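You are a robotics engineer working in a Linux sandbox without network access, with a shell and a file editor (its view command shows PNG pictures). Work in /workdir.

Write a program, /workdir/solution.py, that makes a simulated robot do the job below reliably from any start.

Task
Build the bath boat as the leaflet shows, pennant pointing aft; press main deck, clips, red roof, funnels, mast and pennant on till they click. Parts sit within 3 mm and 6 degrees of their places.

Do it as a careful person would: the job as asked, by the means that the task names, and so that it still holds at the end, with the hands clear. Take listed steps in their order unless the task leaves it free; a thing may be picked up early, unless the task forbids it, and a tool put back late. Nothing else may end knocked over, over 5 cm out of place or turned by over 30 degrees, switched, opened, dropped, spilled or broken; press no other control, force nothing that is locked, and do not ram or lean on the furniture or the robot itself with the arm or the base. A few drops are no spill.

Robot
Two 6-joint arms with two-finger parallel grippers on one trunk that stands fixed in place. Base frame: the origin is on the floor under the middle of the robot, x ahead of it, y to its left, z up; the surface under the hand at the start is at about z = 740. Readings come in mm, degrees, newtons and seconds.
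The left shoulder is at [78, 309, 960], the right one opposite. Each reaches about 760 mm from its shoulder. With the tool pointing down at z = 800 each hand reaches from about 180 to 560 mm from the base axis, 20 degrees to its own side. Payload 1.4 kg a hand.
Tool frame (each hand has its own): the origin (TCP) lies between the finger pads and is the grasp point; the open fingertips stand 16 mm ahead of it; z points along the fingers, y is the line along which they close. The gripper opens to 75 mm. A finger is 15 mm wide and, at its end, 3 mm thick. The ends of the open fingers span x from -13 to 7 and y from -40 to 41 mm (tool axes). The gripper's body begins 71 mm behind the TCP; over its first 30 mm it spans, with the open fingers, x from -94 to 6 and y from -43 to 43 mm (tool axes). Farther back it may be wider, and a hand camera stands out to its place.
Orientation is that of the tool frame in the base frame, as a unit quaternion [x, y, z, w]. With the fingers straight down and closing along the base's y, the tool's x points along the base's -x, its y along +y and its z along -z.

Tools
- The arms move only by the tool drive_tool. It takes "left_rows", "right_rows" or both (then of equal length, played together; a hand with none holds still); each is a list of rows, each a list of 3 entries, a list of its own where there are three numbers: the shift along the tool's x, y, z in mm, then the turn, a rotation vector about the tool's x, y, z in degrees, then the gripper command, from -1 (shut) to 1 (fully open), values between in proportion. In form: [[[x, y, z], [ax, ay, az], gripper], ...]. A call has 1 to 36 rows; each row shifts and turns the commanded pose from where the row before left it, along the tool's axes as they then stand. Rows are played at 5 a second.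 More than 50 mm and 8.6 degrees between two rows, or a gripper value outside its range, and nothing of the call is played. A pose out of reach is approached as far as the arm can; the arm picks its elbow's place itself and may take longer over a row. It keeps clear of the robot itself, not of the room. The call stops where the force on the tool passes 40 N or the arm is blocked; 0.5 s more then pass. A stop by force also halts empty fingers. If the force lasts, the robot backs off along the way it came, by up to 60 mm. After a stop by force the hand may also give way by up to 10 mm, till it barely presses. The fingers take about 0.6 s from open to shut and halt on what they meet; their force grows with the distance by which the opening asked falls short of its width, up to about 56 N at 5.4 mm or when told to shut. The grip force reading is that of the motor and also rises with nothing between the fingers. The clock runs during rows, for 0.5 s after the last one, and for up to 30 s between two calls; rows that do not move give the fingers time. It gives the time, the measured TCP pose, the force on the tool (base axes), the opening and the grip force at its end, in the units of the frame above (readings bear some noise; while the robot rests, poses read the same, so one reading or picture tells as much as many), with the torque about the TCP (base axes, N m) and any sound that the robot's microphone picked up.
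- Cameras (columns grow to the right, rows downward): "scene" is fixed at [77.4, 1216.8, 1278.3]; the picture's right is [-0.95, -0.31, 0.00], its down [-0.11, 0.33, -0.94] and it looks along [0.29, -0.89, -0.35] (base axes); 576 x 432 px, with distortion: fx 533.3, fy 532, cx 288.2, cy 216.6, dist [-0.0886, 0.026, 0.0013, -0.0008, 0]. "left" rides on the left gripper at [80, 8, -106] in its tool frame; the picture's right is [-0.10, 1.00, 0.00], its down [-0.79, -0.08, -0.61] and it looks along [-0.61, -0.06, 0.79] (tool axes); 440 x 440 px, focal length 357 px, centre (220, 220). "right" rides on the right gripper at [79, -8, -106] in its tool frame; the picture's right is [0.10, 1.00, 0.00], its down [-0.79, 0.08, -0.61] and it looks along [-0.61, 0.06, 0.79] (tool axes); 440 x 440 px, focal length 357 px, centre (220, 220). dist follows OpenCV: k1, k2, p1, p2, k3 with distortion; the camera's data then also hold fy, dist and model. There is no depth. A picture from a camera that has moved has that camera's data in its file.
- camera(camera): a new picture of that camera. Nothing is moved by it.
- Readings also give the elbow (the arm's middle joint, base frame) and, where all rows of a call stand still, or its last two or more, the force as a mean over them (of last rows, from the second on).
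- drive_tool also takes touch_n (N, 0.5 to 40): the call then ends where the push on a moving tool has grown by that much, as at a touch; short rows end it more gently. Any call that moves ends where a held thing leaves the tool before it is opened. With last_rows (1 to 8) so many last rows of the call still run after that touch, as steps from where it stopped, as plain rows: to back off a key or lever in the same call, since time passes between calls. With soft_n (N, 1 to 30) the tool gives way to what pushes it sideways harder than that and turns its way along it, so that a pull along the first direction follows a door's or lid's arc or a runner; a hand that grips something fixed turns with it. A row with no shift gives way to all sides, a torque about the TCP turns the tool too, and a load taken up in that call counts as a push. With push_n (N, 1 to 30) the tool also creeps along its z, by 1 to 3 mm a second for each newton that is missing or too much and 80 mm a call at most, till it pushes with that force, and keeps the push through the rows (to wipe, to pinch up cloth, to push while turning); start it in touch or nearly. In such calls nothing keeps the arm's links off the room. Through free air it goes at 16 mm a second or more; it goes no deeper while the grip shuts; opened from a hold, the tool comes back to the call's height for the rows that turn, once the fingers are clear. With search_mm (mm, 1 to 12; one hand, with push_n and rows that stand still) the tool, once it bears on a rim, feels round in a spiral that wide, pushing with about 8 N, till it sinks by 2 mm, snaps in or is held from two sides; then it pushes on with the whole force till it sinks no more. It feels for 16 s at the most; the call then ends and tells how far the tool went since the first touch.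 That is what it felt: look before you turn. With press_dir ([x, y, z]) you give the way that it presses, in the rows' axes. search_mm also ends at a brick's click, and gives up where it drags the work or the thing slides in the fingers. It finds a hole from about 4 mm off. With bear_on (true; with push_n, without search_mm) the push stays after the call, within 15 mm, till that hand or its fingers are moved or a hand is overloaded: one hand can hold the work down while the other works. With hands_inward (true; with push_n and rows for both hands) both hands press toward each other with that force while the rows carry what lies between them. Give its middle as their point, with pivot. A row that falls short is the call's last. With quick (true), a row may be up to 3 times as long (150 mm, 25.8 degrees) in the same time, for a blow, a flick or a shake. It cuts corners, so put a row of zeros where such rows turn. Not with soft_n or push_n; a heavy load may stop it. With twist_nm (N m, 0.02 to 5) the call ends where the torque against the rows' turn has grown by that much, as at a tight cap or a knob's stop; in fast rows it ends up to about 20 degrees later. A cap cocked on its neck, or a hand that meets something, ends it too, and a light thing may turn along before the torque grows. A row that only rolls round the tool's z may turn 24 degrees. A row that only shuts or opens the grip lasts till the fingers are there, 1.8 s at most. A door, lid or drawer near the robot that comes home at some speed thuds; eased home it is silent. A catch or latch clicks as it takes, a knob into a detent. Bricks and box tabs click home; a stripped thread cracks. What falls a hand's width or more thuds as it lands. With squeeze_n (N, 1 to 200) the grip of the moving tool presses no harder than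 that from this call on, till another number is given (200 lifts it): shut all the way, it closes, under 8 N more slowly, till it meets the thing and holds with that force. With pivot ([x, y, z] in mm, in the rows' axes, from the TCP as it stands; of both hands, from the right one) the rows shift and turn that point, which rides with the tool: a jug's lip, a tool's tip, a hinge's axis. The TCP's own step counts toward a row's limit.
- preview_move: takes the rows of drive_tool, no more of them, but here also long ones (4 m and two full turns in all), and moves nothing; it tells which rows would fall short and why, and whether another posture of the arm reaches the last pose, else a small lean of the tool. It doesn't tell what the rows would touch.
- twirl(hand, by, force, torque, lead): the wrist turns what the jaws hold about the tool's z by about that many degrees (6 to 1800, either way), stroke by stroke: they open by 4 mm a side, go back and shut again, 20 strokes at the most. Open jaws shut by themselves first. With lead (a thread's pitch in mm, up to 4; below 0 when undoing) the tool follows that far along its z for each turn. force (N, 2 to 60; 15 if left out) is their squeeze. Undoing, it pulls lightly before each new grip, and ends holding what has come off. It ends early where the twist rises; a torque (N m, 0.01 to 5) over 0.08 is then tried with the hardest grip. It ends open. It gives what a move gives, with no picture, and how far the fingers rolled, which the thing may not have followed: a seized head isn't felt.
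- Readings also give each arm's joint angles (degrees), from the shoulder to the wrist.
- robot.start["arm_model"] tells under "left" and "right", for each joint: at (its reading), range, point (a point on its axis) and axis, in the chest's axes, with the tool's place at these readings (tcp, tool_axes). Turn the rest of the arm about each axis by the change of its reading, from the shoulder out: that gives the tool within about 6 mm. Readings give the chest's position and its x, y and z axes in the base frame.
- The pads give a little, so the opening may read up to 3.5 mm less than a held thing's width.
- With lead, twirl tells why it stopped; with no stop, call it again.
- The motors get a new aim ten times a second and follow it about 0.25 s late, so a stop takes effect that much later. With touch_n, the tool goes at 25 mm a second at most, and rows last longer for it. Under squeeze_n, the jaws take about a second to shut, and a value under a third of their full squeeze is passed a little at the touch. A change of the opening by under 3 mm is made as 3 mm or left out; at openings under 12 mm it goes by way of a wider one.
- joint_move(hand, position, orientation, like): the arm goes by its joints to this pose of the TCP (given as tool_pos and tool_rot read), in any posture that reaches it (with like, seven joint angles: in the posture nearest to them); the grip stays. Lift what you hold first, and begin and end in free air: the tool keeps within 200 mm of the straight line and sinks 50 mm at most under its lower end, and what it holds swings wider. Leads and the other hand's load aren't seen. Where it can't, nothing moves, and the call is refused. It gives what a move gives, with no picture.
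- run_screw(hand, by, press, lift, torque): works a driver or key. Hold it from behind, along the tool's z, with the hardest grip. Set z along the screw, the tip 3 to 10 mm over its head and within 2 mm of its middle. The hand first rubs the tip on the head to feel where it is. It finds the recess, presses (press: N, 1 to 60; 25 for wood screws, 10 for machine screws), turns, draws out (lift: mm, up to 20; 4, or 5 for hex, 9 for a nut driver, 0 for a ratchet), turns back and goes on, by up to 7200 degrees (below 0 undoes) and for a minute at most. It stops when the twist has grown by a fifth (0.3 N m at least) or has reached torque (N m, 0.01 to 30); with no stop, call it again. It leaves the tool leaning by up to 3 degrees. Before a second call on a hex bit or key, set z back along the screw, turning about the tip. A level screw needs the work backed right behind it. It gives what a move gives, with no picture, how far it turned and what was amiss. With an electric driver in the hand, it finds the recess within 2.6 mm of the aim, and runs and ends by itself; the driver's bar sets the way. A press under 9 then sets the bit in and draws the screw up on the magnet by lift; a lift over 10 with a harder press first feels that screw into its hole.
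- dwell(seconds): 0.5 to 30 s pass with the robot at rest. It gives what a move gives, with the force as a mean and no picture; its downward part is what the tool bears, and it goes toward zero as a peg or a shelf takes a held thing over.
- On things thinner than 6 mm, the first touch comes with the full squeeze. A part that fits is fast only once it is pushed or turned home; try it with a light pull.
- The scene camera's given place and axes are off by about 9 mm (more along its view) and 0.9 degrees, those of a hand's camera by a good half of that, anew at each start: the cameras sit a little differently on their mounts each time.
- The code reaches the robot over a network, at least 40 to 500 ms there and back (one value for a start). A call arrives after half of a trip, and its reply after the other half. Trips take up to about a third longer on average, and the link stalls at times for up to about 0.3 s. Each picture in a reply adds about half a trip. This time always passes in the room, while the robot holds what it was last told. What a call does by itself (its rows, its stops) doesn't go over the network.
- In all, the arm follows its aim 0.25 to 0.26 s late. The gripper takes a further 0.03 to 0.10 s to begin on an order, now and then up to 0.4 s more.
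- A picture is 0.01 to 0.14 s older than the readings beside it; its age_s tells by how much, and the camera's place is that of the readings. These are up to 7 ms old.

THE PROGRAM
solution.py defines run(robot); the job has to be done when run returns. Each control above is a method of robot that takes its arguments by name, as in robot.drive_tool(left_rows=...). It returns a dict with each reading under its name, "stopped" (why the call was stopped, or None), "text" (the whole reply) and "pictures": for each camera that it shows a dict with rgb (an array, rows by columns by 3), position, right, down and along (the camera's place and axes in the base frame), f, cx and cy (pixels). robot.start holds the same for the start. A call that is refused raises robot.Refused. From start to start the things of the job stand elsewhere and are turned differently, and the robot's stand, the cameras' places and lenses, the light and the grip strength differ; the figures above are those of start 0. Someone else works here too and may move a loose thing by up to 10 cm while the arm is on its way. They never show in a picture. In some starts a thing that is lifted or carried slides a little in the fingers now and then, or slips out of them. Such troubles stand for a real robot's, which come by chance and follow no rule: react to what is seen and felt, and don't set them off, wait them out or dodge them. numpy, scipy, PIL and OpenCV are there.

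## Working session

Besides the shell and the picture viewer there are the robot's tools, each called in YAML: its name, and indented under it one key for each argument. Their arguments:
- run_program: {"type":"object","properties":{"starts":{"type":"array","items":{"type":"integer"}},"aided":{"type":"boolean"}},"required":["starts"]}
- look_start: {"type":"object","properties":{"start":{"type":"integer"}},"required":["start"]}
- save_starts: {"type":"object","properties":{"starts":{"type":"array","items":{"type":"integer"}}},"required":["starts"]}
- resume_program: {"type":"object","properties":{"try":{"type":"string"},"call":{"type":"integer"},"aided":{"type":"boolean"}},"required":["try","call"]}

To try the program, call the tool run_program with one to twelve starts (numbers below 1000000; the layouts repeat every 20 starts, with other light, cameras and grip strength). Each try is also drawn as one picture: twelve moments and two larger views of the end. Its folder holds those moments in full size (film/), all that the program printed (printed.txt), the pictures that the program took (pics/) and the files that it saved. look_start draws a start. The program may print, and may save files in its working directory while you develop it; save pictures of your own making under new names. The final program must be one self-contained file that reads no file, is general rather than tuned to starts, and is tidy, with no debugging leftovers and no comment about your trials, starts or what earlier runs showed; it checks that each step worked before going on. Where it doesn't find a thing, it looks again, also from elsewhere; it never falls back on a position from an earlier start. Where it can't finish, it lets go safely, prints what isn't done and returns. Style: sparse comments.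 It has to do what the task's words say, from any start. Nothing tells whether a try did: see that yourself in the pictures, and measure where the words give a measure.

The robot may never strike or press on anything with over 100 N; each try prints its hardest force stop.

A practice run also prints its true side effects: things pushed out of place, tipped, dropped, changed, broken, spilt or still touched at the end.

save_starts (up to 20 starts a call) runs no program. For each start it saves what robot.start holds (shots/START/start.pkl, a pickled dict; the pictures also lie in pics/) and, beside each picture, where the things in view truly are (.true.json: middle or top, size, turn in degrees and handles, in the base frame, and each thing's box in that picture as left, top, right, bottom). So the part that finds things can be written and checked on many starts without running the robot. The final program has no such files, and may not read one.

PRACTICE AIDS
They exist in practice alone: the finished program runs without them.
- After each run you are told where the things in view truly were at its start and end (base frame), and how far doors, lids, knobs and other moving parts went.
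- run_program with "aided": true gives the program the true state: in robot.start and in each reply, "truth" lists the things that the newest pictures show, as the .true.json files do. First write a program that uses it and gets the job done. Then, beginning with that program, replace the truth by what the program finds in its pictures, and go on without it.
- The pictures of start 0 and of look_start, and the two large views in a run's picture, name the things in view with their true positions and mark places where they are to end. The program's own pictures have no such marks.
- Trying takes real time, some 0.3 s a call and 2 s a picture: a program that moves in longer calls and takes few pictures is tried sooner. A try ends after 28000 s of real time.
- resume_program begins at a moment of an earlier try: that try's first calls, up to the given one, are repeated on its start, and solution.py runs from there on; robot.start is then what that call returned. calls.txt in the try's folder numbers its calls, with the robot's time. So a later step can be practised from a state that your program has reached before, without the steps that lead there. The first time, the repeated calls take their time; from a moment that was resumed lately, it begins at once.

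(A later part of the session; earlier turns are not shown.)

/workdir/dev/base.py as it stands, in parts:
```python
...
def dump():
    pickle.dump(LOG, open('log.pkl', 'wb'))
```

View /tmp/m.png

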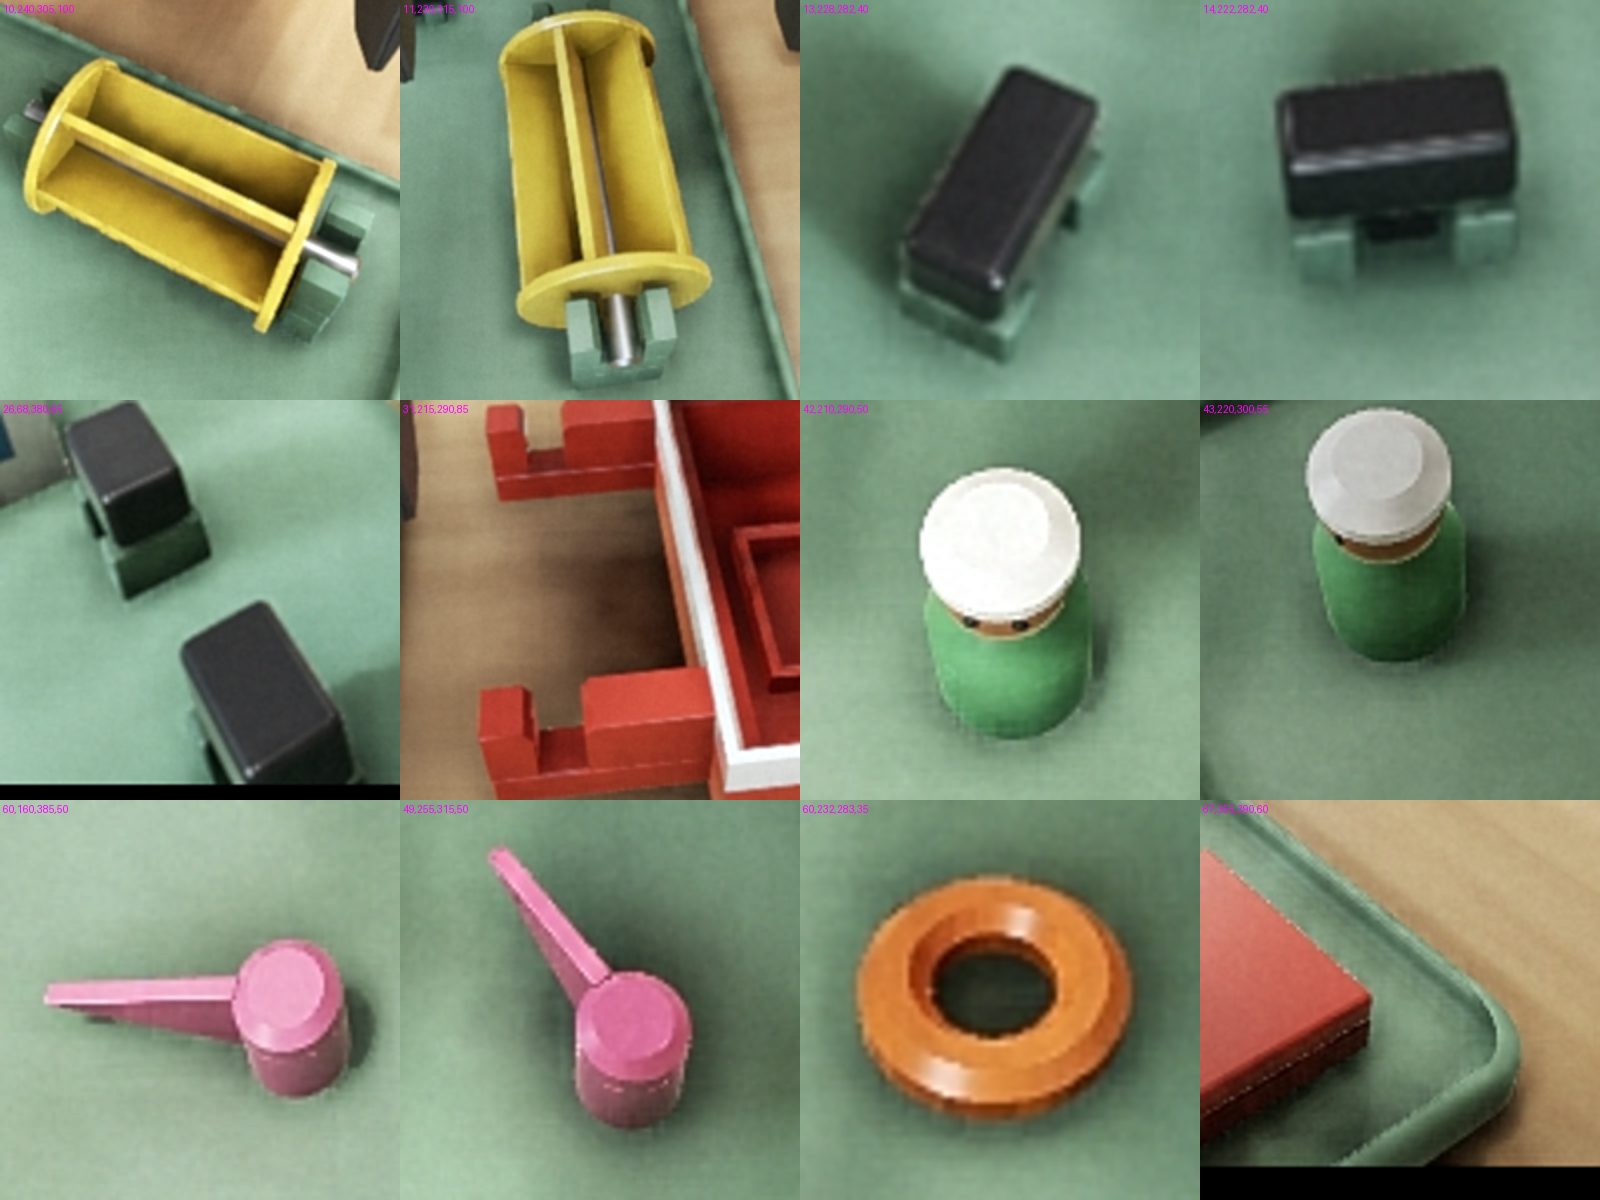

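```bash
cd /workdir; cat > dev/geo.py <<'E'
import cv2
import numpy as np
from scipy.spatial.transform import Rotation


def rot(axis, degrees):
    return Rotation.from_euler(axis, degrees, degrees=True).as_matrix()


def pose(R=None, p=(0, 0, 0)):
    T = np.eye(4)
    T[:3, 3] = p
    if R is not None:
        T[:3, :3] = R
    return T


def at(x=0.0, y=0.0, z=0.0, yaw=0.0):
    return pose(rot('z', yaw), (x, y, z))


def inv(T):
    return pose(T[:3, :3].T, -T[:3, :3].T @ T[:3, 3])


def apply(T, points):
    return np.asarray(points, float) @ T[:3, :3].T + T[:3, 3]


def twist(v):
    """Pose from a shift (mm) and a rotation vector (degrees)."""
    return pose(Rotation.from_rotvec(v[3:], degrees=True).as_matrix(), v[:3])


def untwist(T):
    return np.r_[T[:3, 3], Rotation.from_matrix(T[:3, :3]).as_rotvec(degrees=True)]


def yaw_of(T):
    return np.degrees(np.arctan2(T[1, 0] - T[0, 1], T[0, 0] + T[1, 1]))


def tilt_of(T):
    return np.degrees(np.arccos(np.clip(T[2, 2], -1, 1)))


def wrap(angle, period=360.0):
    return (angle + period / 2) % period - period / 2


def norm(v):
    return np.linalg.norm(v, axis=-1)


def unit(v):
    return v / np.maximum(norm(v), 1e-9)[..., None]


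def loft(rings, colours, closed=False, bevel=0.0, place=None):
    """Solid through anticlockwise rings, listed from below; closed joins the last ring to the first."""
    n, m = len(rings[0]), len(rings)
    colours = [colours] * m if isinstance(colours, str) else colours
    faces = [([k * n + i, k * n + (i + 1) % n, (k + 1) % m * n + (i + 1) % n, (k + 1) % m * n + i], colours[k])
             for k in range(m if closed else m - 1) for i in range(n)]
    if not closed:
        faces += [(list(range(n))[::-1], colours[0]), (list(range((m - 1) * n, m * n)), colours[-1])]
    points = np.vstack(rings)
    return points if place is None else apply(place, points), faces, bevel


def level(outline, z):
    return np.c_[outline, np.full(len(outline), z)]


def rectangle(length, width, x=0.0, y=0.0):
    return np.array([[-1, -1], [1, -1], [1, 1], [-1, 1]]) * [length / 2, width / 2] + [x, y]


def box(length, width, z0, z1, colour, x=0.0, y=0.0, **more):
    return loft([level(rectangle(length, width, x, y), z) for z in (z0, z1)], colour, **more)


def lathe(profile, colours, x=0.0, y=0.0, sides=24, **more):
    a = np.arange(sides) * 2 * np.pi / sides
    circle = np.c_[np.cos(a), np.sin(a)] / np.cos(np.pi / sides) ** 0.67
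    return loft([level(circle * r + [x, y], z) for r, z in profile], colours, **more)
E
cat > dev/vis0.py <<'E'
from geo import *
class Shape:
    def __init__(self, *solids):
        points, tris, tri_colour, tri_normal, edges = [], [], [], [], []
        for V, faces, bevel in solids:
            base, sides = sum(map(len, points)), {}
            points.append(V)
            for face, colour in faces:
                P = V[face]
                normal = unit(np.cross(P, np.roll(P, -1, 0)).sum(0))
                for i in range(1, len(face) - 1):
                    tris.append([base + face[0], base + face[i], base + face[i + 1]])
                    tri_colour.append(colour); tri_normal.append(normal)
                for a, b in zip(face, face[1:] + face[:1]):
                    sides[a, b] = normal, colour
            edges += [(base + a, base + b, *sides[a, b], *sides[b, a], bevel) for a, b in sides if a < b]
        self.V, self.tris, self.tri_colour, self.tri_normal = np.vstack(points), np.array(tris), np.array(tri_colour), np.array(tri_normal)
        self.a, self.b, self.n1, self.c1, self.n2, self.c2, self.bevel = map(np.array, zip(*edges))
        self.crease = ((self.n1 * self.n2).sum(1) < 0.82) | (self.c1 != self.c2)

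F = 356.8
def project(X):
    return X[..., :2] / np.maximum(X[..., 2:], 1.0) * F + 219.5

def hidden(X, scene, slack=0.6):
    """X camera frame points; scene: list of (shape, T cam<-part)"""
    out = np.zeros(len(X), bool)
    uv = project(X)
    for shape, T in scene:
        V = apply(T, shape.V)
        if V[:, 2].max() < 10: continue
        q = project(V)
        near = np.flatnonzero((uv >= q.min(0)).all(1) & (uv <= q.max(0)).all(1) & ~out & (X[:, 2] > V[:, 2].min()))
        if not len(near): continue
        P = V[shape.tris]
        N = shape.tri_normal @ T[:3, :3].T
        d = (N * P[:, 0]).sum(1)
        front = d < 0
        P, N, d = P[front], N[front], d[front]
        W = np.cross(P, np.roll(P, -1, 1)).astype(np.float32)
        x = X[near].astype(np.float32)
        inside = (x @ W[:, 0].T < 0) & (x @ W[:, 1].T < 0) & (x @ W[:, 2].T < 0)
        i, j = np.nonzero(inside)
        behind = (X[near[i]] * N[j]).sum(1) - d[j] < -slack
        out[near[i[behind]]] = True
    return out

def edge_points(shape, T, step=3.0):
    eye = inv(T)[:3, 3]
    A, B = shape.V[shape.a], shape.V[shape.b]
    ray = unit(eye - (A + B) / 2)
    f1, f2 = (shape.n1 * ray).sum(1), (shape.n2 * ray).sum(1)
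    rim = (f1 > 0) != (f2 > 0)
    a, b = apply(T, A), apply(T, B)
    use = (rim | (shape.crease & (np.minimum(f1, f2) > 0.12))) & (np.minimum(a[:, 2], b[:, 2]) > 15)
    length = norm(project(a) - project(b))
    count = np.where(use, np.diff(np.r_[0, np.round(np.cumsum(np.minimum(length, 900) * use) / step)]), 0).astype(int)
    e = np.repeat(np.arange(len(A)), count)
    t = (np.arange(len(e)) - np.repeat(np.cumsum(count) - count, count) + 0.5) / count[e]
    P = A[e] + t[:, None] * (B - A)[e]
    along = unit(B - A)[e]
    mid = unit(shape.n1 + shape.n2)[e]
    side = unit(np.cross(along, eye - P))
    side *= np.sign((side * mid).sum(1) + 1e-9)[:, None]
    half = np.maximum((mid * shape.n1[e]).sum(1), 0.5)[:, None]
    P = P + shape.bevel[e, None] * (np.where(rim[e, None], side, mid) - mid / half)
    X = apply(T, P)
    n = unit((side @ T[:3, :3].T)[:, :2])
    return dict(e=e, t=t, P=P, X=X, n=n, rim=rim[e])

def sub(s, m): return {k: v[m] for k, v in s.items()}

def search(img, uv, n, reach):
    k = np.arange(-reach - 2, reach + 2.01, 0.5)
    tang = n[:, ::-1] * [1, -1]
    prof = 0
    for o in (-1, 0, 1):
        q = (uv[:, None] + k[None, :, None] * n[:, None] + o * tang[:, None]).astype(np.float32)
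        prof = prof + cv2.remap(img, q[..., 0], q[..., 1], cv2.INTER_CUBIC, borderMode=cv2.BORDER_REPLICATE) / 3
    g = norm(prof[:, 3:] - prof[:, :-3]); kk = (k[3:] + k[:-3]) / 2
    peak = (g[:, 1:-1] >= g[:, :-2]) & (g[:, 1:-1] > g[:, 2:])
    sc = np.where(peak, np.sqrt(g[:, 1:-1]) * np.exp(-0.5 * (kk[1:-1] / (0.7 * reach)) ** 2), 0)
    j = sc.argmax(1) + 1; i = np.arange(len(uv))
    l, c, r = g[i, j - 1], g[i, j], g[i, j + 1]
    off = kk[j] + 0.5 * np.clip(0.5 * (l - r) / np.minimum(l - 2 * c + r, -1e-6), -1, 1)
    return off, np.where(sc.max(1) > 0, c, 0)
E
cat > /tmp/a.py <<'E'
import sys; sys.path.insert(0,'dev')
from vis0 import *
import pickle
np.set_printoptions(precision=2,suppress=True,linewidth=200)
L=pickle.load(open('runs/005_start3/log.pkl','rb'))
for i in (5,8,14,22,42,51,57,66): print(i,[(t['name'],t.get('box')) for t in L[i]['truth'] if t.get('box')])
E
python3 /tmp/a.py
```

```text
5 []
8 []
14 []
22 []
42 []
51 []
57 []
66 []
```

```bash
cd /workdir; cat > dev/pm.py <<'E'
from vis0 import *
P0 = dict(
 bal_l=62, bal_w=30, bal_h=20, mot_l=48, mot_w=36, mot_h=22, mot_r=11, cab_l=76, cab_w=48, cab_h=31,
 hou_l=35, hou_h=27, roof_l=42, roof_h=12, sun_l=83, sun_w=55, sun_h=12, sun_bx=16, sun_bl=28, sun_bh=25, sun_px=-23, sun_pr=6.5, sun_ph=24,
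 ring_r=16, ring_i=7.5, ring_h=9, cr_r=12.5, cr_i=6, cr_h=14,
 fun_r=10, fun_h=58, fun_pr=5.5, fun_ph=68, fun_b0=38, fun_b1=48,
 mast_r=5.5, mast_br=7, mast_bh=12, mast_h=76, mast_pr=3.5, mast_ph=86,
 pen_r=7, pen_h=20, pen_l=30, pen_z0=6, pen_z1=19, pen_z2=15,
 sai_r0=9.5, sai_r1=11, sai_z1=12, sai_z2=22, sai_hr=9, sai_hz=39,
 wh_r=22, wh_y=33, wh_t=3, wh_ar=4, wh_ay=47, wh_pr=21.5,
 cl_l=26, cl_w=12, cl_z=7, cl_h=18, cl_t=8)
def models(p):
    p = type('P', (), p); M = {}
    M['ballast'] = [box(p.bal_l, p.bal_w, 0, p.bal_h, 'grey', bevel=1.5)]
    M['motor'] = [box(p.mot_l, p.mot_w, 0, p.mot_h, 'green', bevel=2), lathe([(p.mot_r, p.mot_h), (p.mot_r, 23.5)], 'white')]
    M['cabin'] = [box(p.cab_l, p.cab_w, 0, p.cab_h, 'white', bevel=.5)]
    M['house'] = [box(p.hou_l, p.hou_l, 0, p.hou_h, 'white', bevel=.5)]
    M['roof'] = [box(p.roof_l, p.roof_l, 0, p.roof_h, 'red', bevel=.5)]
    M['sun'] = [box(p.sun_l, p.sun_w, 0, p.sun_h, 'blue', bevel=.5), box(p.sun_bl, p.sun_bl, p.sun_h, p.sun_bh, 'blue', x=p.sun_bx, bevel=1), lathe([(p.sun_pr, p.sun_h), (p.sun_pr, p.sun_ph)], 'blue', x=p.sun_px)]
    M['ring'] = [lathe([(p.ring_r-2.5, 0), (p.ring_r, 2.5), (p.ring_r, p.ring_h-2.5), (p.ring_r-2.5, p.ring_h), (p.ring_i+2.5, p.ring_h), (p.ring_i, p.ring_h-2.5), (p.ring_i, 2.5), (p.ring_i+2.5, 0)], 'orange', closed=True)]
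    M['crown'] = [lathe([(p.cr_r, 0), (p.cr_r, p.cr_h), (p.cr_i, p.cr_h), (p.cr_i, 0)], 'black', closed=True)]
    M['funnel'] = [lathe([(p.fun_r, 0), (p.fun_r, p.fun_b0), (p.fun_r, p.fun_b1), (p.fun_r, p.fun_h)], ['yellow', 'red', 'yellow', 'yellow']), lathe([(p.fun_pr, p.fun_h), (p.fun_pr, p.fun_ph)], 'yellow')]
    M['mast'] = [lathe([(p.mast_br, 0), (p.mast_br, p.mast_bh)], 'brown'), lathe([(p.mast_r, p.mast_bh), (p.mast_r, p.mast_h)], 'brown'), lathe([(p.mast_pr, p.mast_h), (p.mast_pr, p.mast_ph)], 'brown')]
    M['pennant'] = [lathe([(p.pen_r, 0), (p.pen_r, p.pen_h-2), (p.pen_r-2, p.pen_h)], 'pink'),
                    loft([level(np.array([[-6, p.pen_z0], [-6, p.pen_z1], [-p.pen_l, p.pen_z2]]), z) for z in (-1.5, 1.5)], 'pink', place=pose(rot('x', 90)))]
    for c in ('green', 'orange', 'blue'):
        M[c] = [lathe([(p.sai_r0, 0), (p.sai_r1, p.sai_z1), (10, p.sai_z2), (6, 27)], c), lathe([(6, 27), (8, 32), (7.5, p.sai_hz)], 'skin'), lathe([(p.sai_hr, p.sai_hz), (p.sai_hr, 42), (6, 44)], 'white')]
    ax = pose(rot('x', 90))
    M['wheel'] = [lathe([(p.wh_r, z), (p.wh_r, z+p.wh_t)], 'yellow', place=ax, sides=32) for z in (-p.wh_y, p.wh_y-p.wh_t)] + [lathe([(p.wh_ar, -p.wh_ay), (p.wh_ar, p.wh_ay)], 'grey', place=ax)] + \
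        [box(3, 2*p.wh_pr, p.wh_t-p.wh_y, p.wh_y-p.wh_t, 'yellow', place=ax @ at(yaw=a)) for a in (0, 60, 120)]
    M['clip'] = [box(p.cl_l, p.cl_w, p.cl_z, p.cl_h, 'black', bevel=1.5), box(p.cl_t, 10, 0, p.cl_z, 'black')]
    return M
POS = dict(ballast=(423,450,745), motor=(423,365,745), wheel=(450,272,775), cabin=(500,450,745), sun=(645,-170,745), house=(645,-265,745), roof=(645,-340,745), ring=(570,-340,745),
  crown1=(495,-150,745), crown2=(495,-210,745), blue=(423,-330,745), green=(423,-160,745), orange=(423,-245,745), clip1=(530,385,747), clip2=(530,325,747),
  funnel1=(570,-150,745), funnel2=(570,-210,745), mast=(570,-275,745), pennant=(495,-285,745))
COL = dict(red=(200,45,35), white=(225,225,225), grey=(165,165,168), green=(60,165,85), yellow=(205,175,40), tan=(225,200,140), blue=(45,110,185), orange=(220,125,40), black=(40,40,45),
  brown=(140,85,45), pink=(225,120,175), tray=(140,180,145), skin=(200,150,100))
def campose(pic):
    R = np.c_[pic['right'], pic['down'], pic['along']]
    return pose(Rotation.from_matrix(R).as_matrix(), pic['position'])
def paint(scene, bg=None):
    img = np.zeros((440,440,3), np.uint8) if bg is None else bg.copy(); m = np.zeros((440,440), np.uint8); items=[]
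    for sh, T in scene:
        V = apply(T, sh.V); P = V[sh.tris]; N = sh.tri_normal @ T[:3,:3].T
        ok = ((N*P[:,0]).sum(1) < 0) & (P[:,:,2].min(1) > 20)
        items += [(P[i,:,2].mean(), project(P[i]), sh.tri_colour[i]) for i in np.flatnonzero(ok)]
    for z, q, c in sorted(items, key=lambda t: -t[0]):
        q = np.round(q*16).astype(np.int32); cv2.fillConvexPoly(img, q, COL[c], shift=4); cv2.fillConvexPoly(m, q, 1, shift=4)
    return img, m
def overlay(rgb, scene, sc=2, crop=None):
    im = cv2.resize(rgb, None, fx=sc, fy=sc, interpolation=cv2.INTER_CUBIC)
    for sh, T in scene:
        s = edge_points(sh, T, 2.0)
        if not len(s['X']): continue
        s = sub(s, ~hidden(s['X'], scene)); q = np.round((project(s['X'])+.5)*sc-.5).astype(int)
        q = q[(q>=0).all(1)&(q<440*sc).all(1)]; im[q[:,1], q[:,0]] = (0,255,255); 
    im = im[::-1, ::-1]
    if crop: x,y,h = crop; im = im[max(0,(y-h)*sc):(y+h)*sc, max(0,(x-h)*sc):(x+h)*sc]
    return im
def montage(ims, cols, out, size=None):
    if size: ims = [cv2.resize(np.ascontiguousarray(i), (size,size), interpolation=cv2.INTER_AREA if i.shape[0]>size else cv2.INTER_NEAREST) for i in ims]
    h = max(i.shape[0] for i in ims); w = max(i.shape[1] for i in ims)
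    W = np.zeros((h*((len(ims)+cols-1)//cols), w*min(cols,len(ims)), 3), np.uint8)
    for k, i in enumerate(ims): W[k//cols*h:k//cols*h+i.shape[0], k%cols*w:k%cols*w+i.shape[1]] = i
    cv2.imwrite(out, W[..., ::-1])
E
cat > dev/ba0.py <<'E'
from pm import *
import pickle
np.set_printoptions(precision=2,suppress=True,linewidth=200)
L=pickle.load(open('../runs/005_start3/log.pkl','rb'))
S={k:Shape(*v) for k,v in models(P0).items()}
W=[(S[k.rstrip('12')],at(*v,-90)) for k,v in POS.items()]
mask={}
for side in('left','right'):
    st=np.stack([l['pic']['rgb'].max(2) for l in L if l['cam']==side and l['tag']!='grip'])
    m=(np.percentile(st,70,axis=0)<135).astype(np.uint8); mask[side]=cv2.dilate(cv2.morphologyEx(m,cv2.MORPH_CLOSE,np.ones((9,9))),np.ones((7,7)))>0
def feat(rgb):
    x=np.log(rgb.astype(np.float32)+15); return np.dstack([x[...,0]-x[...,1],x[...,2]-x[...,1],x.mean(2)*.35])
cams={};ims=[]
for i,l in enumerate(L):
    if l['tag']=='grip': continue
    C=campose(l['pic']); f=feat(l['pic']['rgb']); best=(-1e9,)
    for roll in (-4,-2,0,2,4):
        C1=C@twist([0,0,0,0,0,roll]); im,m=paint([(s,inv(C1)@T) for s,T in W]); v,u=np.nonzero(m[::3,::3]); v*=3;u*=3
        if len(u)<20: continue
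        e=feat(im)[v,u]; d=np.c_[(u-219.5)/F,(v-219.5)/F,np.ones(len(u))]
        for rx in np.arange(-7,7.1,.5):
            for ry in np.arange(-7,7.1,.5):
                q=np.round(project(100*d@Rotation.from_rotvec([rx,ry,0],degrees=True).as_matrix())).astype(int)
                ok=(q>=0).all(1)&(q<440).all(1); q=q[ok]; 
                sc=(np.exp(-((f[q[:,1],q[:,0]]-e[ok])**2).sum(1)/.05)-.25)[~mask[l['cam']][q[:,1],q[:,0]]].sum()
                if sc>best[0]: best=(sc,rx,ry,roll,C1@twist([0,0,0,rx,ry,0]))
    if len(best)>1: cams[i]=best[-1]; print(i,l['tag'],np.array(best[:4]))
pickle.dump((cams,mask),open('cams0.pkl','wb'))
montage([overlay(L[i]['pic']['rgb'],[(s,inv(cams[i])@T) for s,T in W],2) for i in (12,49,57,69)],2,'/tmp/m.png')
E
cd dev; time python3 ba0.py | paste - - - 
```

```text
4 ballast [895.08   1.     0.5    0.  ]	5 ballast [1069.03    1.5     0.      2.  ]	6 ballast [841.91   2.     0.     4.  ]
7 motor [681.57   1.5    0.5    2.  ]	8 motor [569.8   1.5  -0.5   2. ]	9 motor [284.01   2.     1.     4.  ]
10 wheel [-148.4    1.5    2.     0. ]	11 wheel [-276.93    2.5    -0.5     4.  ]	12 wheel [-45.49   1.5    0.5    2.  ]
13 clipa [-94.3   1.5   2.   -2. ]	14 clipa [11.61  3.   -0.5   4.  ]	15 clipa [89.18  2.5   0.    4.  ]
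16 clipb [887.67   1.     1.     2.  ]	17 clipb [1588.3    2.    -0.5    2. ]	18 clipb [527.5   3.   -0.5   2. ]
19 cabin [1762.36    1.      0.5     2.  ]	20 cabin [1278.4    1.     0.     2. ]	21 cabin [1923.93    3.      0.      2.  ]
22 deckaft [32.9  1.   0.   4. ]	23 deckaft [348.45   6.5   -1.5    4.  ]	24 deckmid [207.15   0.5    0.     4.  ]
26 deckmid [79.7  1.5  1.   2. ]	27 deckbow [54.1  4.5  3.5 -4. ]	29 deckbow [ 0.38  6.5  -4.5  -4.  ]
30 stern [22.31  1.5   0.    2.  ]	31 stern [ 0.23  4.5  -4.5   2.  ]	32 stern [ 6.18  3.5  -6.5  -4.  ]
34 hull [-0.25  7.   -7.   -4.  ]	39 bow [-27.53   3.5   -1.5    0.  ]	40 bow [-3.62 -4.    7.   -4.  ]
41 green [45.43  1.5  -1.5  -2.  ]	42 green [40.52  2.   -1.5   0.  ]	43 green [62.55  2.5  -1.    2.  ]
44 blue [89.22  1.5   1.   -2.  ]	45 blue [155.01   1.5    0.5    2.  ]	46 blue [-0.95  1.    0.5   2.  ]
47 pennant [97.3  2.  -1.   0. ]	48 pennant [146.41   2.    -0.5    0.  ]	49 pennant [-54.12   1.     1.     0.  ]
50 crown [142.7   2.   -1.5  -2. ]	51 crown [93.  2. -1.  0.]	52 crown [-31.62   3.     0.     2.  ]
53 funnel [-16.06   3.    -1.5   -2.  ]	54 funnel [-36.71   3.    -1.     2.  ]	55 funnel [25.8  2.   0.5  2. ]
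56 mast [101.45   3.    -0.5   -2.  ]	57 mast [-108.75    3.      0.5     0.  ]	58 mast [-150.24    1.5     0.5     2.  ]
59 ring [231.37   3.5   -0.5    0.  ]	60 ring [-110.11    2.5     1.      2.  ]	61 ring [-146.14    0.5     1.      2.  ]
62 roof [215.55   3.5   -2.     0.  ]	63 roof [63.85  3.    0.    2.  ]	64 roof [-69.72   7.    -5.5   -4.  ]
65 house [-66.71   3.5   -1.    -2.  ]	66 house [-63.92   3.    -0.5    0.  ]	67 house [-188.23    1.      1.5    -2.  ]
68 sun [-1.41  4.    0.    0.  ]	69 sun [111.48   2.    -0.5    2.  ]	
real	0m58.643s
user	0m58.923s
sys	0m0.108s
```

View /tmp/m.png

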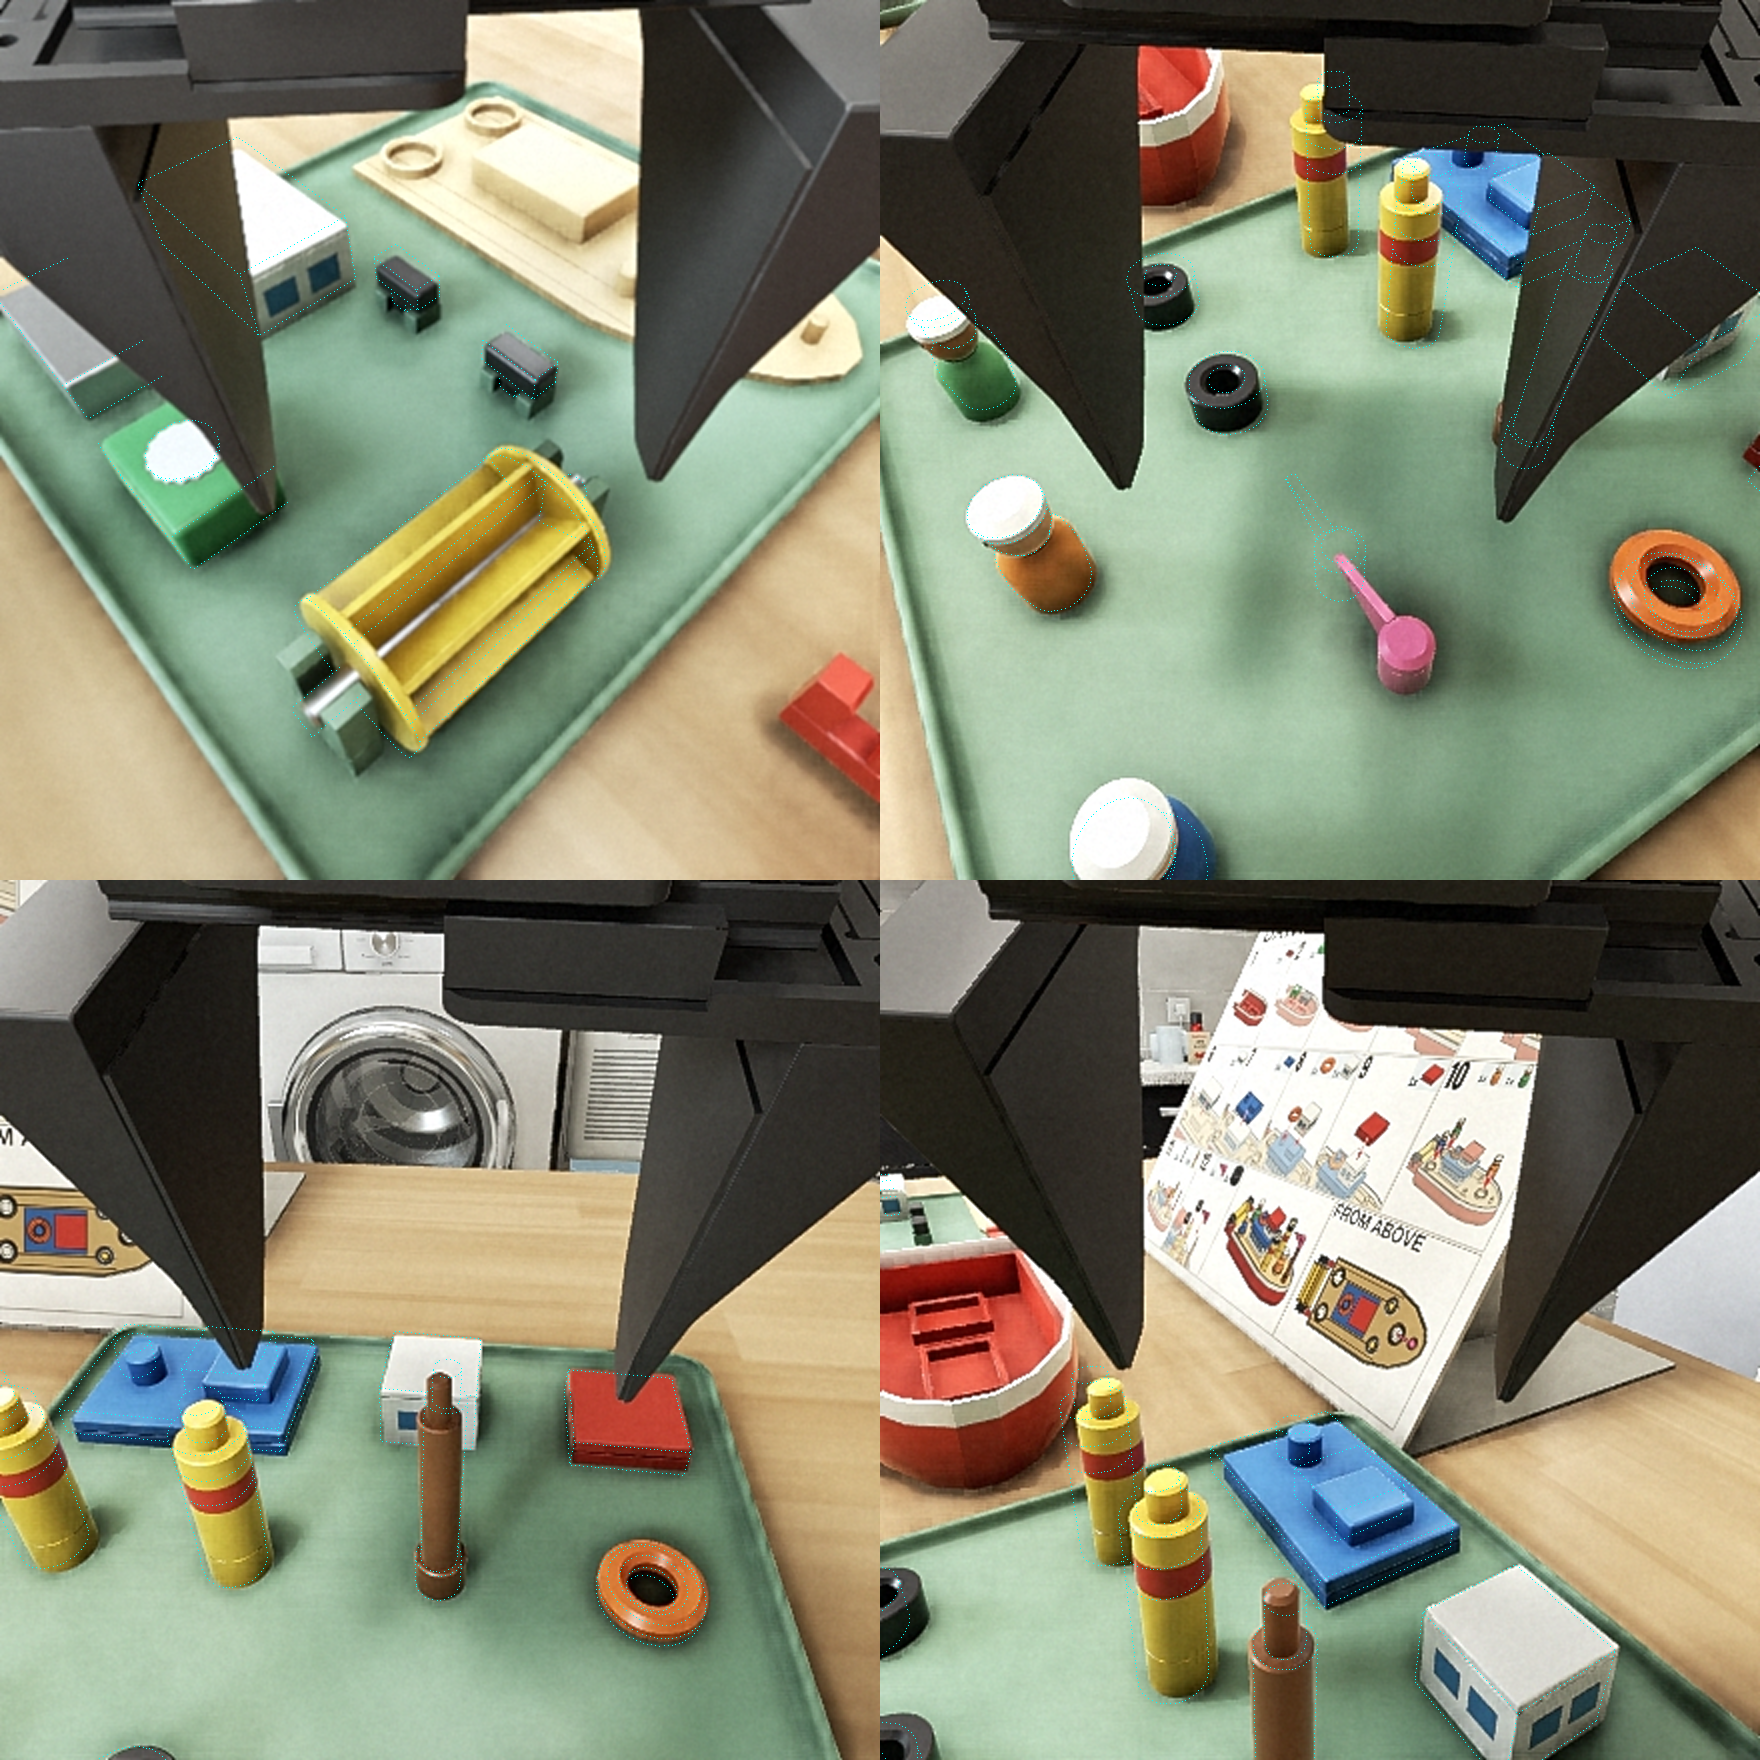

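```bash
cd /workdir/dev; cat > ba.py <<'E'
from pm import *
import pm, pickle, re
np.set_printoptions(precision=2,suppress=True,linewidth=200)
def prep(rgb): return (rgb.astype(np.float32)/255)
def kind(k): return re.sub(r'\d+$','',k)
def bundle(views, parts, P, free, reaches, models=models, fixed=(), verbose=True, psig=1.0):
    """views: dict(img,mask,C,C0,names); parts: name-> dict(T,sig(6))"""
    pn=list(parts); nv=len(views); o1=6*nv; o2=o1+6*len(pn); N=o2+len(free); Pinit=dict(P)
    for p in parts.values(): p.setdefault('T0',p['T'].copy())
    for reach in reaches:
        M=models(P); S={k:Shape(*v) for k,v in M.items()}
        dV={k:[] for k in M}
        for j,f in enumerate(free):
            M2=models({**P,f:P[f]+.01})
            for k in M:
                d=(np.vstack([s[0] for s in M2[k]])-S[k].V)/.01
                if np.abs(d).max()>1e-6: dV[k].append((j,d))
        H=np.zeros((N,N)); g=np.zeros(N); stat={}
        for i,v in enumerate(views):
            Ci=inv(v['C']); names=v.get('names',pn); scene=[(S[kind(k)],Ci@parts[k]['T']) for k in names]
            for k,(sh,T) in zip(names,scene):
                s=edge_points(sh,T)
                if not len(s['X']): continue
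                uv=project(s['X']); ok=(uv>3).all(1)&(uv<436).all(1); s=sub(s,ok); uv=uv[ok]
                s=sub(s,~v['mask'][uv[:,1].astype(int),uv[:,0].astype(int)])
                if len(s['X'])<3: continue
                s=sub(s,~hidden(s['X'],scene))
                if len(s['X'])<3: continue
                X=s['X']; uv=project(X); off,st=search(v['img'],uv,s['n'],reach)
                w=np.clip(st/.12,0,1)**2/(1+(off/(reach*.3))**2)**2/(reach*.3)**2*.3
                G=np.c_[s['n'],-(s['n']*X[:,:2]).sum(1)/X[:,2]]*F/X[:,2:]
                Gp=G@T[:3,:3]
                J=[-G,-np.radians(np.cross(X,G)),Gp,np.radians(np.cross(s['P'],Gp))]; m=pn.index(k)
                idx=list(range(6*i,6*i+6))+list(range(o1+6*m,o1+6*m+6))
                for j,d in dV[kind(k)]:
                    J.append((Gp*(d[sh.a[s['e']]]*(1-s['t'][:,None])+d[sh.b[s['e']]]*s['t'][:,None])).sum(1)[:,None]); idx.append(o2+j)
                J=np.hstack(J); H[np.ix_(idx,idx)]+=J.T@(J*w[:,None]); g[idx]+=J.T@(w*off)
                stat.setdefault(kind(k),[]).append(off[st>.06])
            sg=np.array(v.get('sig',[6,6,6,2,2,2.])); e=untwist(Ci@v['C0']); sl=slice(6*i,6*i+6); H[sl,sl]+=np.diag(sg**-2.); g[sl]+=e/sg**2
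        for m,k in enumerate(pn):
            sg=np.array(parts[k]['sig'],float); sl=slice(o1+6*m,o1+6*m+6); H[sl,sl]+=np.diag(sg**-2); g[sl]+=untwist(inv(parts[k]['T'])@parts[k]['T0'])/sg**2
        for j,f in enumerate(free): H[o2+j,o2+j]+=psig**-2; g[o2+j]+=(Pinit[f]-P[f])/psig**2
        d=np.linalg.solve(H,g)
        for i,v in enumerate(views): v['C']=v['C']@twist(d[6*i:6*i+6])
        for m,k in enumerate(pn): parts[k]['T']=parts[k]['T']@twist(d[o1+6*m:o1+6*m+6])
        for j,f in enumerate(free): P[f]+=d[o2+j]
    if verbose:
        print({k:round(float(np.median(np.abs(np.concatenate(v)))),2) for k,v in stat.items()})
    return S
E
cat > ba1.py <<'E'
from ba import *
L=pickle.load(open('../runs/005_start3/log.pkl','rb')); cams,mask=pickle.load(open('cams0.pkl','rb'))
POS['pennant']=(495,-300,745)
parts={k:dict(T=at(*v,-90),sig=[.3,.3,.05,.05,.05,.3]) for k,v in POS.items()}
for k in('pennant','mast','funnel1','funnel2'): parts[k]['sig']=[5,5,.05,.05,.05,1]
parts['wheel']['sig'][4]=10; parts['wheel']['sig'][2]=1
bad=(23,25,27,28,29,31,32,33,34,40,64,22,30,39,24,26)
views=[dict(i=i,img=prep(L[i]['pic']['rgb']),mask=mask[L[i]['cam']],C=cams[i],C0=cams[i]) for i in cams if i not in bad]
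P=dict(P0)
bundle(views,parts,P,[],[8,6,5])
S=bundle(views,parts,P,list(P),[5,4,4,3,3,2,2,2])
print({k:round(float(v),1) for k,v in P.items()})
for k,p in parts.items(): print(k,untwist(inv(p['T0'])@p['T']))
for v in views: print(v['i'],untwist(inv(campose(L[v['i']]['pic']))@v['C']))
pickle.dump((views,parts,P),open('ba1.pkl','wb'))
V={v['i']:v for v in views}
montage([overlay(L[i]['pic']['rgb'],[(S[kind(k)],inv(V[i]['C'])@p['T']) for k,p in parts.items()],4,c) for i,c in ((12,(220,300,110)),(49,(150,250,110)),(57,(200,300,110)),(69,(220,330,110)))],2,'/tmp/m.png')
E
sed -i 's/im\[q\[:,1\], q\[:,0\]\] = (0,255,255); /im[q[:,1], q[:,0]] = (255,0,255); im[q[:,1]-1, q[:,0]] = (0,255,255);im[q[:,1], q[:,0]-1] = (255,0,255)/' pm.py; time python3 ba1.py
```

```text
{'ballast': 0.62, 'motor': 0.87, 'wheel': 1.44, 'cabin': 0.45, 'clip': 1.25, 'sun': 1.14, 'house': 0.68, 'roof': 0.48, 'ring': 1.0, 'crown': 1.33, 'green': 1.03, 'orange': 1.17, 'funnel': 1.4, 'mast': 0.94, 'pennant': 1.74, 'blue': 1.03}
{'ballast': 0.2, 'motor': 0.56, 'wheel': 0.58, 'cabin': 0.15, 'clip': 0.56, 'sun': 0.31, 'house': 0.21, 'roof': 0.2, 'ring': 0.21, 'crown': 0.44, 'green': 0.27, 'orange': 0.35, 'funnel': 0.32, 'mast': 0.32, 'pennant': 0.76, 'blue': 0.47}
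{'bal_l': 60.8, 'bal_w': 30.1, 'bal_h': 19.3, 'mot_l': 48.4, 'mot_w': 35.8, 'mot_h': 22.0, 'mot_r': 11.5, 'cab_l': 76.6, 'cab_w': 48.6, 'cab_h': 30.6, 'hou_l': 35.5, 'hou_h': 26.6, 'roof_l': 42.3, 'roof_h': 11.4, 'sun_l': 83.3, 'sun_w': 55.3, 'sun_h': 11.5, 'sun_bx': 15.8, 'sun_bl': 28.3, 'sun_bh': 24.2, 'sun_px': -22.0, 'sun_pr': 6.7, 'sun_ph': 23.7, 'ring_r': 16.3, 'ring_i': 7.7, 'ring_h': 8.8, 'cr_r': 12.3, 'cr_i': 6.2, 'cr_h': 13.5, 'fun_r': 10.0, 'fun_h': 56.2, 'fun_pr': 5.5, 'fun_ph': 65.4, 'fun_b0': 35.8, 'fun_b1': 45.6, 'mast_r': 5.8, 'mast_br': 7.8, 'mast_bh': 12.0, 'mast_h': 74.3, 'mast_pr': 3.2, 'mast_ph': 85.1, 'pen_r': 7.1, 'pen_h': 20.0, 'pen_l': 29.9, 'pen_z0': 6.3, 'pen_z1': 18.2, 'pen_z2': 14.8, 'sai_r0': 10.3, 'sai_r1': 11.1, 'sai_z1': 12.5, 'sai_z2': 22.4, 'sai_hr': 9.5, 'sai_hz': 39.3, 'wh_r': 21.8, 'wh_y': 33.0, 'wh_t': 3.2, 'wh_ar': 4.1, 'wh_ay': 46.5, 'wh_pr': 21.5, 'cl_l': 25.0, 'cl_w': 12.0, 'cl_z': 6.1, 'cl_h': 16.9, 'cl_t': 8.2}
ballast [-0.35 -0.02  0.01  0.01 -0.01 -0.03]
motor [-0.02 -0.05  0.01  0.02  0.    0.01]
wheel [-0.03  0.08 -0.02 -0.01 -3.52  0.1 ]
cabin [ 0.2  -0.21 -0.01 -0.    0.03  0.01]
sun [-0.   -0.09 -0.02  0.01  0.01 -0.02]
house [ 0.07  0.16 -0.02  0.02 -0.01 -0.06]
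roof [ 0.14  0.   -0.01  0.   -0.01  0.11]
ring [ 0.09  0.04  0.02 -0.   -0.01  0.  ]
crown1 [-0.09  0.2   0.    0.   -0.   -0.  ]
crown2 [-0.15  0.09  0.03  0.   -0.01 -0.  ]
blue [-0.25 -0.18 -0.01 -0.   -0.01 -0.  ]
green [-0.03 -0.09 -0.01 -0.01  0.   -0.  ]
orange [-0.08 -0.06 -0.02  0.01  0.    0.01]
clip1 [ 0.06 -0.04 -0.    0.   -0.    0.12]
clip2 [ 0.13  0.19  0.01 -0.   -0.    0.08]
funnel1 [-0.15  0.23 -0.   -0.01 -0.    0.11]
funnel2 [-0.11  0.23  0.03  0.01 -0.02  0.03]
mast [-0.01  0.13  0.   -0.01 -0.02  0.11]
pennant [ 0.86 -0.42 -0.    0.   -0.    0.75]
4 [ 7.45  0.86  2.2   1.17 -1.63  0.83]
5 [ 1.65 -0.32  0.82  1.31 -0.61  1.64]
6 [ 3.48 -5.11 -1.28  0.8  -0.45  2.31]
7 [ 8.55 -0.65 -0.25  1.15 -1.55  0.88]
8 [ 5.16  0.21 -0.93  1.37 -1.09  1.8 ]
9 [ 3.36 -5.73 -1.55  0.37  0.06  2.42]
10 [ 3.26  0.76 -0.02  1.53  0.68  0.51]
11 [ 2.68 -3.66 -0.3   1.09 -0.6   3.51]
12 [-1.14 -1.84 -0.91  0.62  0.75  1.83]
13 [-5.08  1.56  0.56  1.81  3.26 -0.93]
14 [ 1.64 -3.77 -1.29  1.25 -0.67  3.33]
15 [ 4.24 -7.08 -0.31 -0.14 -0.39  2.31]
16 [ 1.3  -0.29  1.48  1.11  0.34  2.09]
17 [-1.03 -2.9   1.75  1.31 -0.08  1.86]
18 [ 1.   -2.59  0.21  2.17 -0.47  1.91]
19 [ 6.08 -0.89  1.83  0.9  -1.28  1.15]
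20 [ 2.25 -1.53  1.5   1.09 -0.62  1.77]
21 [-3.08  2.52  4.3   4.12  0.86  3.24]
41 [-0.67  7.66 -3.69  3.36 -0.87 -0.46]
42 [-8.13  4.95 -3.29  3.02  1.05  1.36]
43 [-7.94 -3.94 -3.17  1.25  1.77  2.25]
44 [-1.61  0.69 -2.09  1.73  1.   -1.89]
45 [-4.9   3.06 -3.73  2.04  1.83  2.14]
46 [-5.41 -1.96 -2.49  0.21  2.11  2.45]
47 [ 0.98  1.13 -2.32  2.31 -1.04 -0.39]
48 [-2.03  1.73 -1.71  2.38  0.29  0.62]
49 [-0.17 -1.48 -0.48  0.71  0.89  0.57]
50 [ 0.03  4.93 -0.98  3.01 -1.37 -1.04]
51 [-8.75  4.39 -3.58  2.85  1.3   1.53]
52 [-7.84 -4.84 -4.1   1.    2.11  2.4 ]
53 [-4.47  1.27  2.7   3.39 -0.75 -1.8 ]
54 [-9.06  0.58 -2.8   3.3   1.47  0.96]
55 [-3.85 -3.97 -3.54  0.77  1.41  2.13]
56 [-3.88  3.84 -1.39  3.9  -0.16 -0.83]
57 [-6.25  0.02 -3.26  2.79  1.77  1.44]
58 [-4.16 -5.19 -3.54 -0.25  1.74  2.34]
59 [-2.55  4.51 -3.84  3.94  0.03 -0.17]
60 [-5.45  0.39 -3.18  2.44  2.    1.83]
61 [-4.2  -6.43 -1.58 -0.93  2.07  2.28]
62 [-5.03  1.56  0.12  3.69 -0.1  -1.05]
63 [-7.49 -0.54 -3.66  2.52  1.76  1.86]
65 [-5.05 -1.79  1.6   3.29 -0.23 -2.16]
66 [-4.63 -0.23 -2.41  2.94  0.6   1.13]
67 [ 0.15 -0.36  1.11  1.23  1.3  -1.42]
68 [-8.9  -0.42 -2.7   3.47  1.59  0.98]
69 [-4.79 -1.87 -3.25  1.41  1.1   2.57]
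real	0m9.628s
user	0m9.587s
sys	0m0.419s
```

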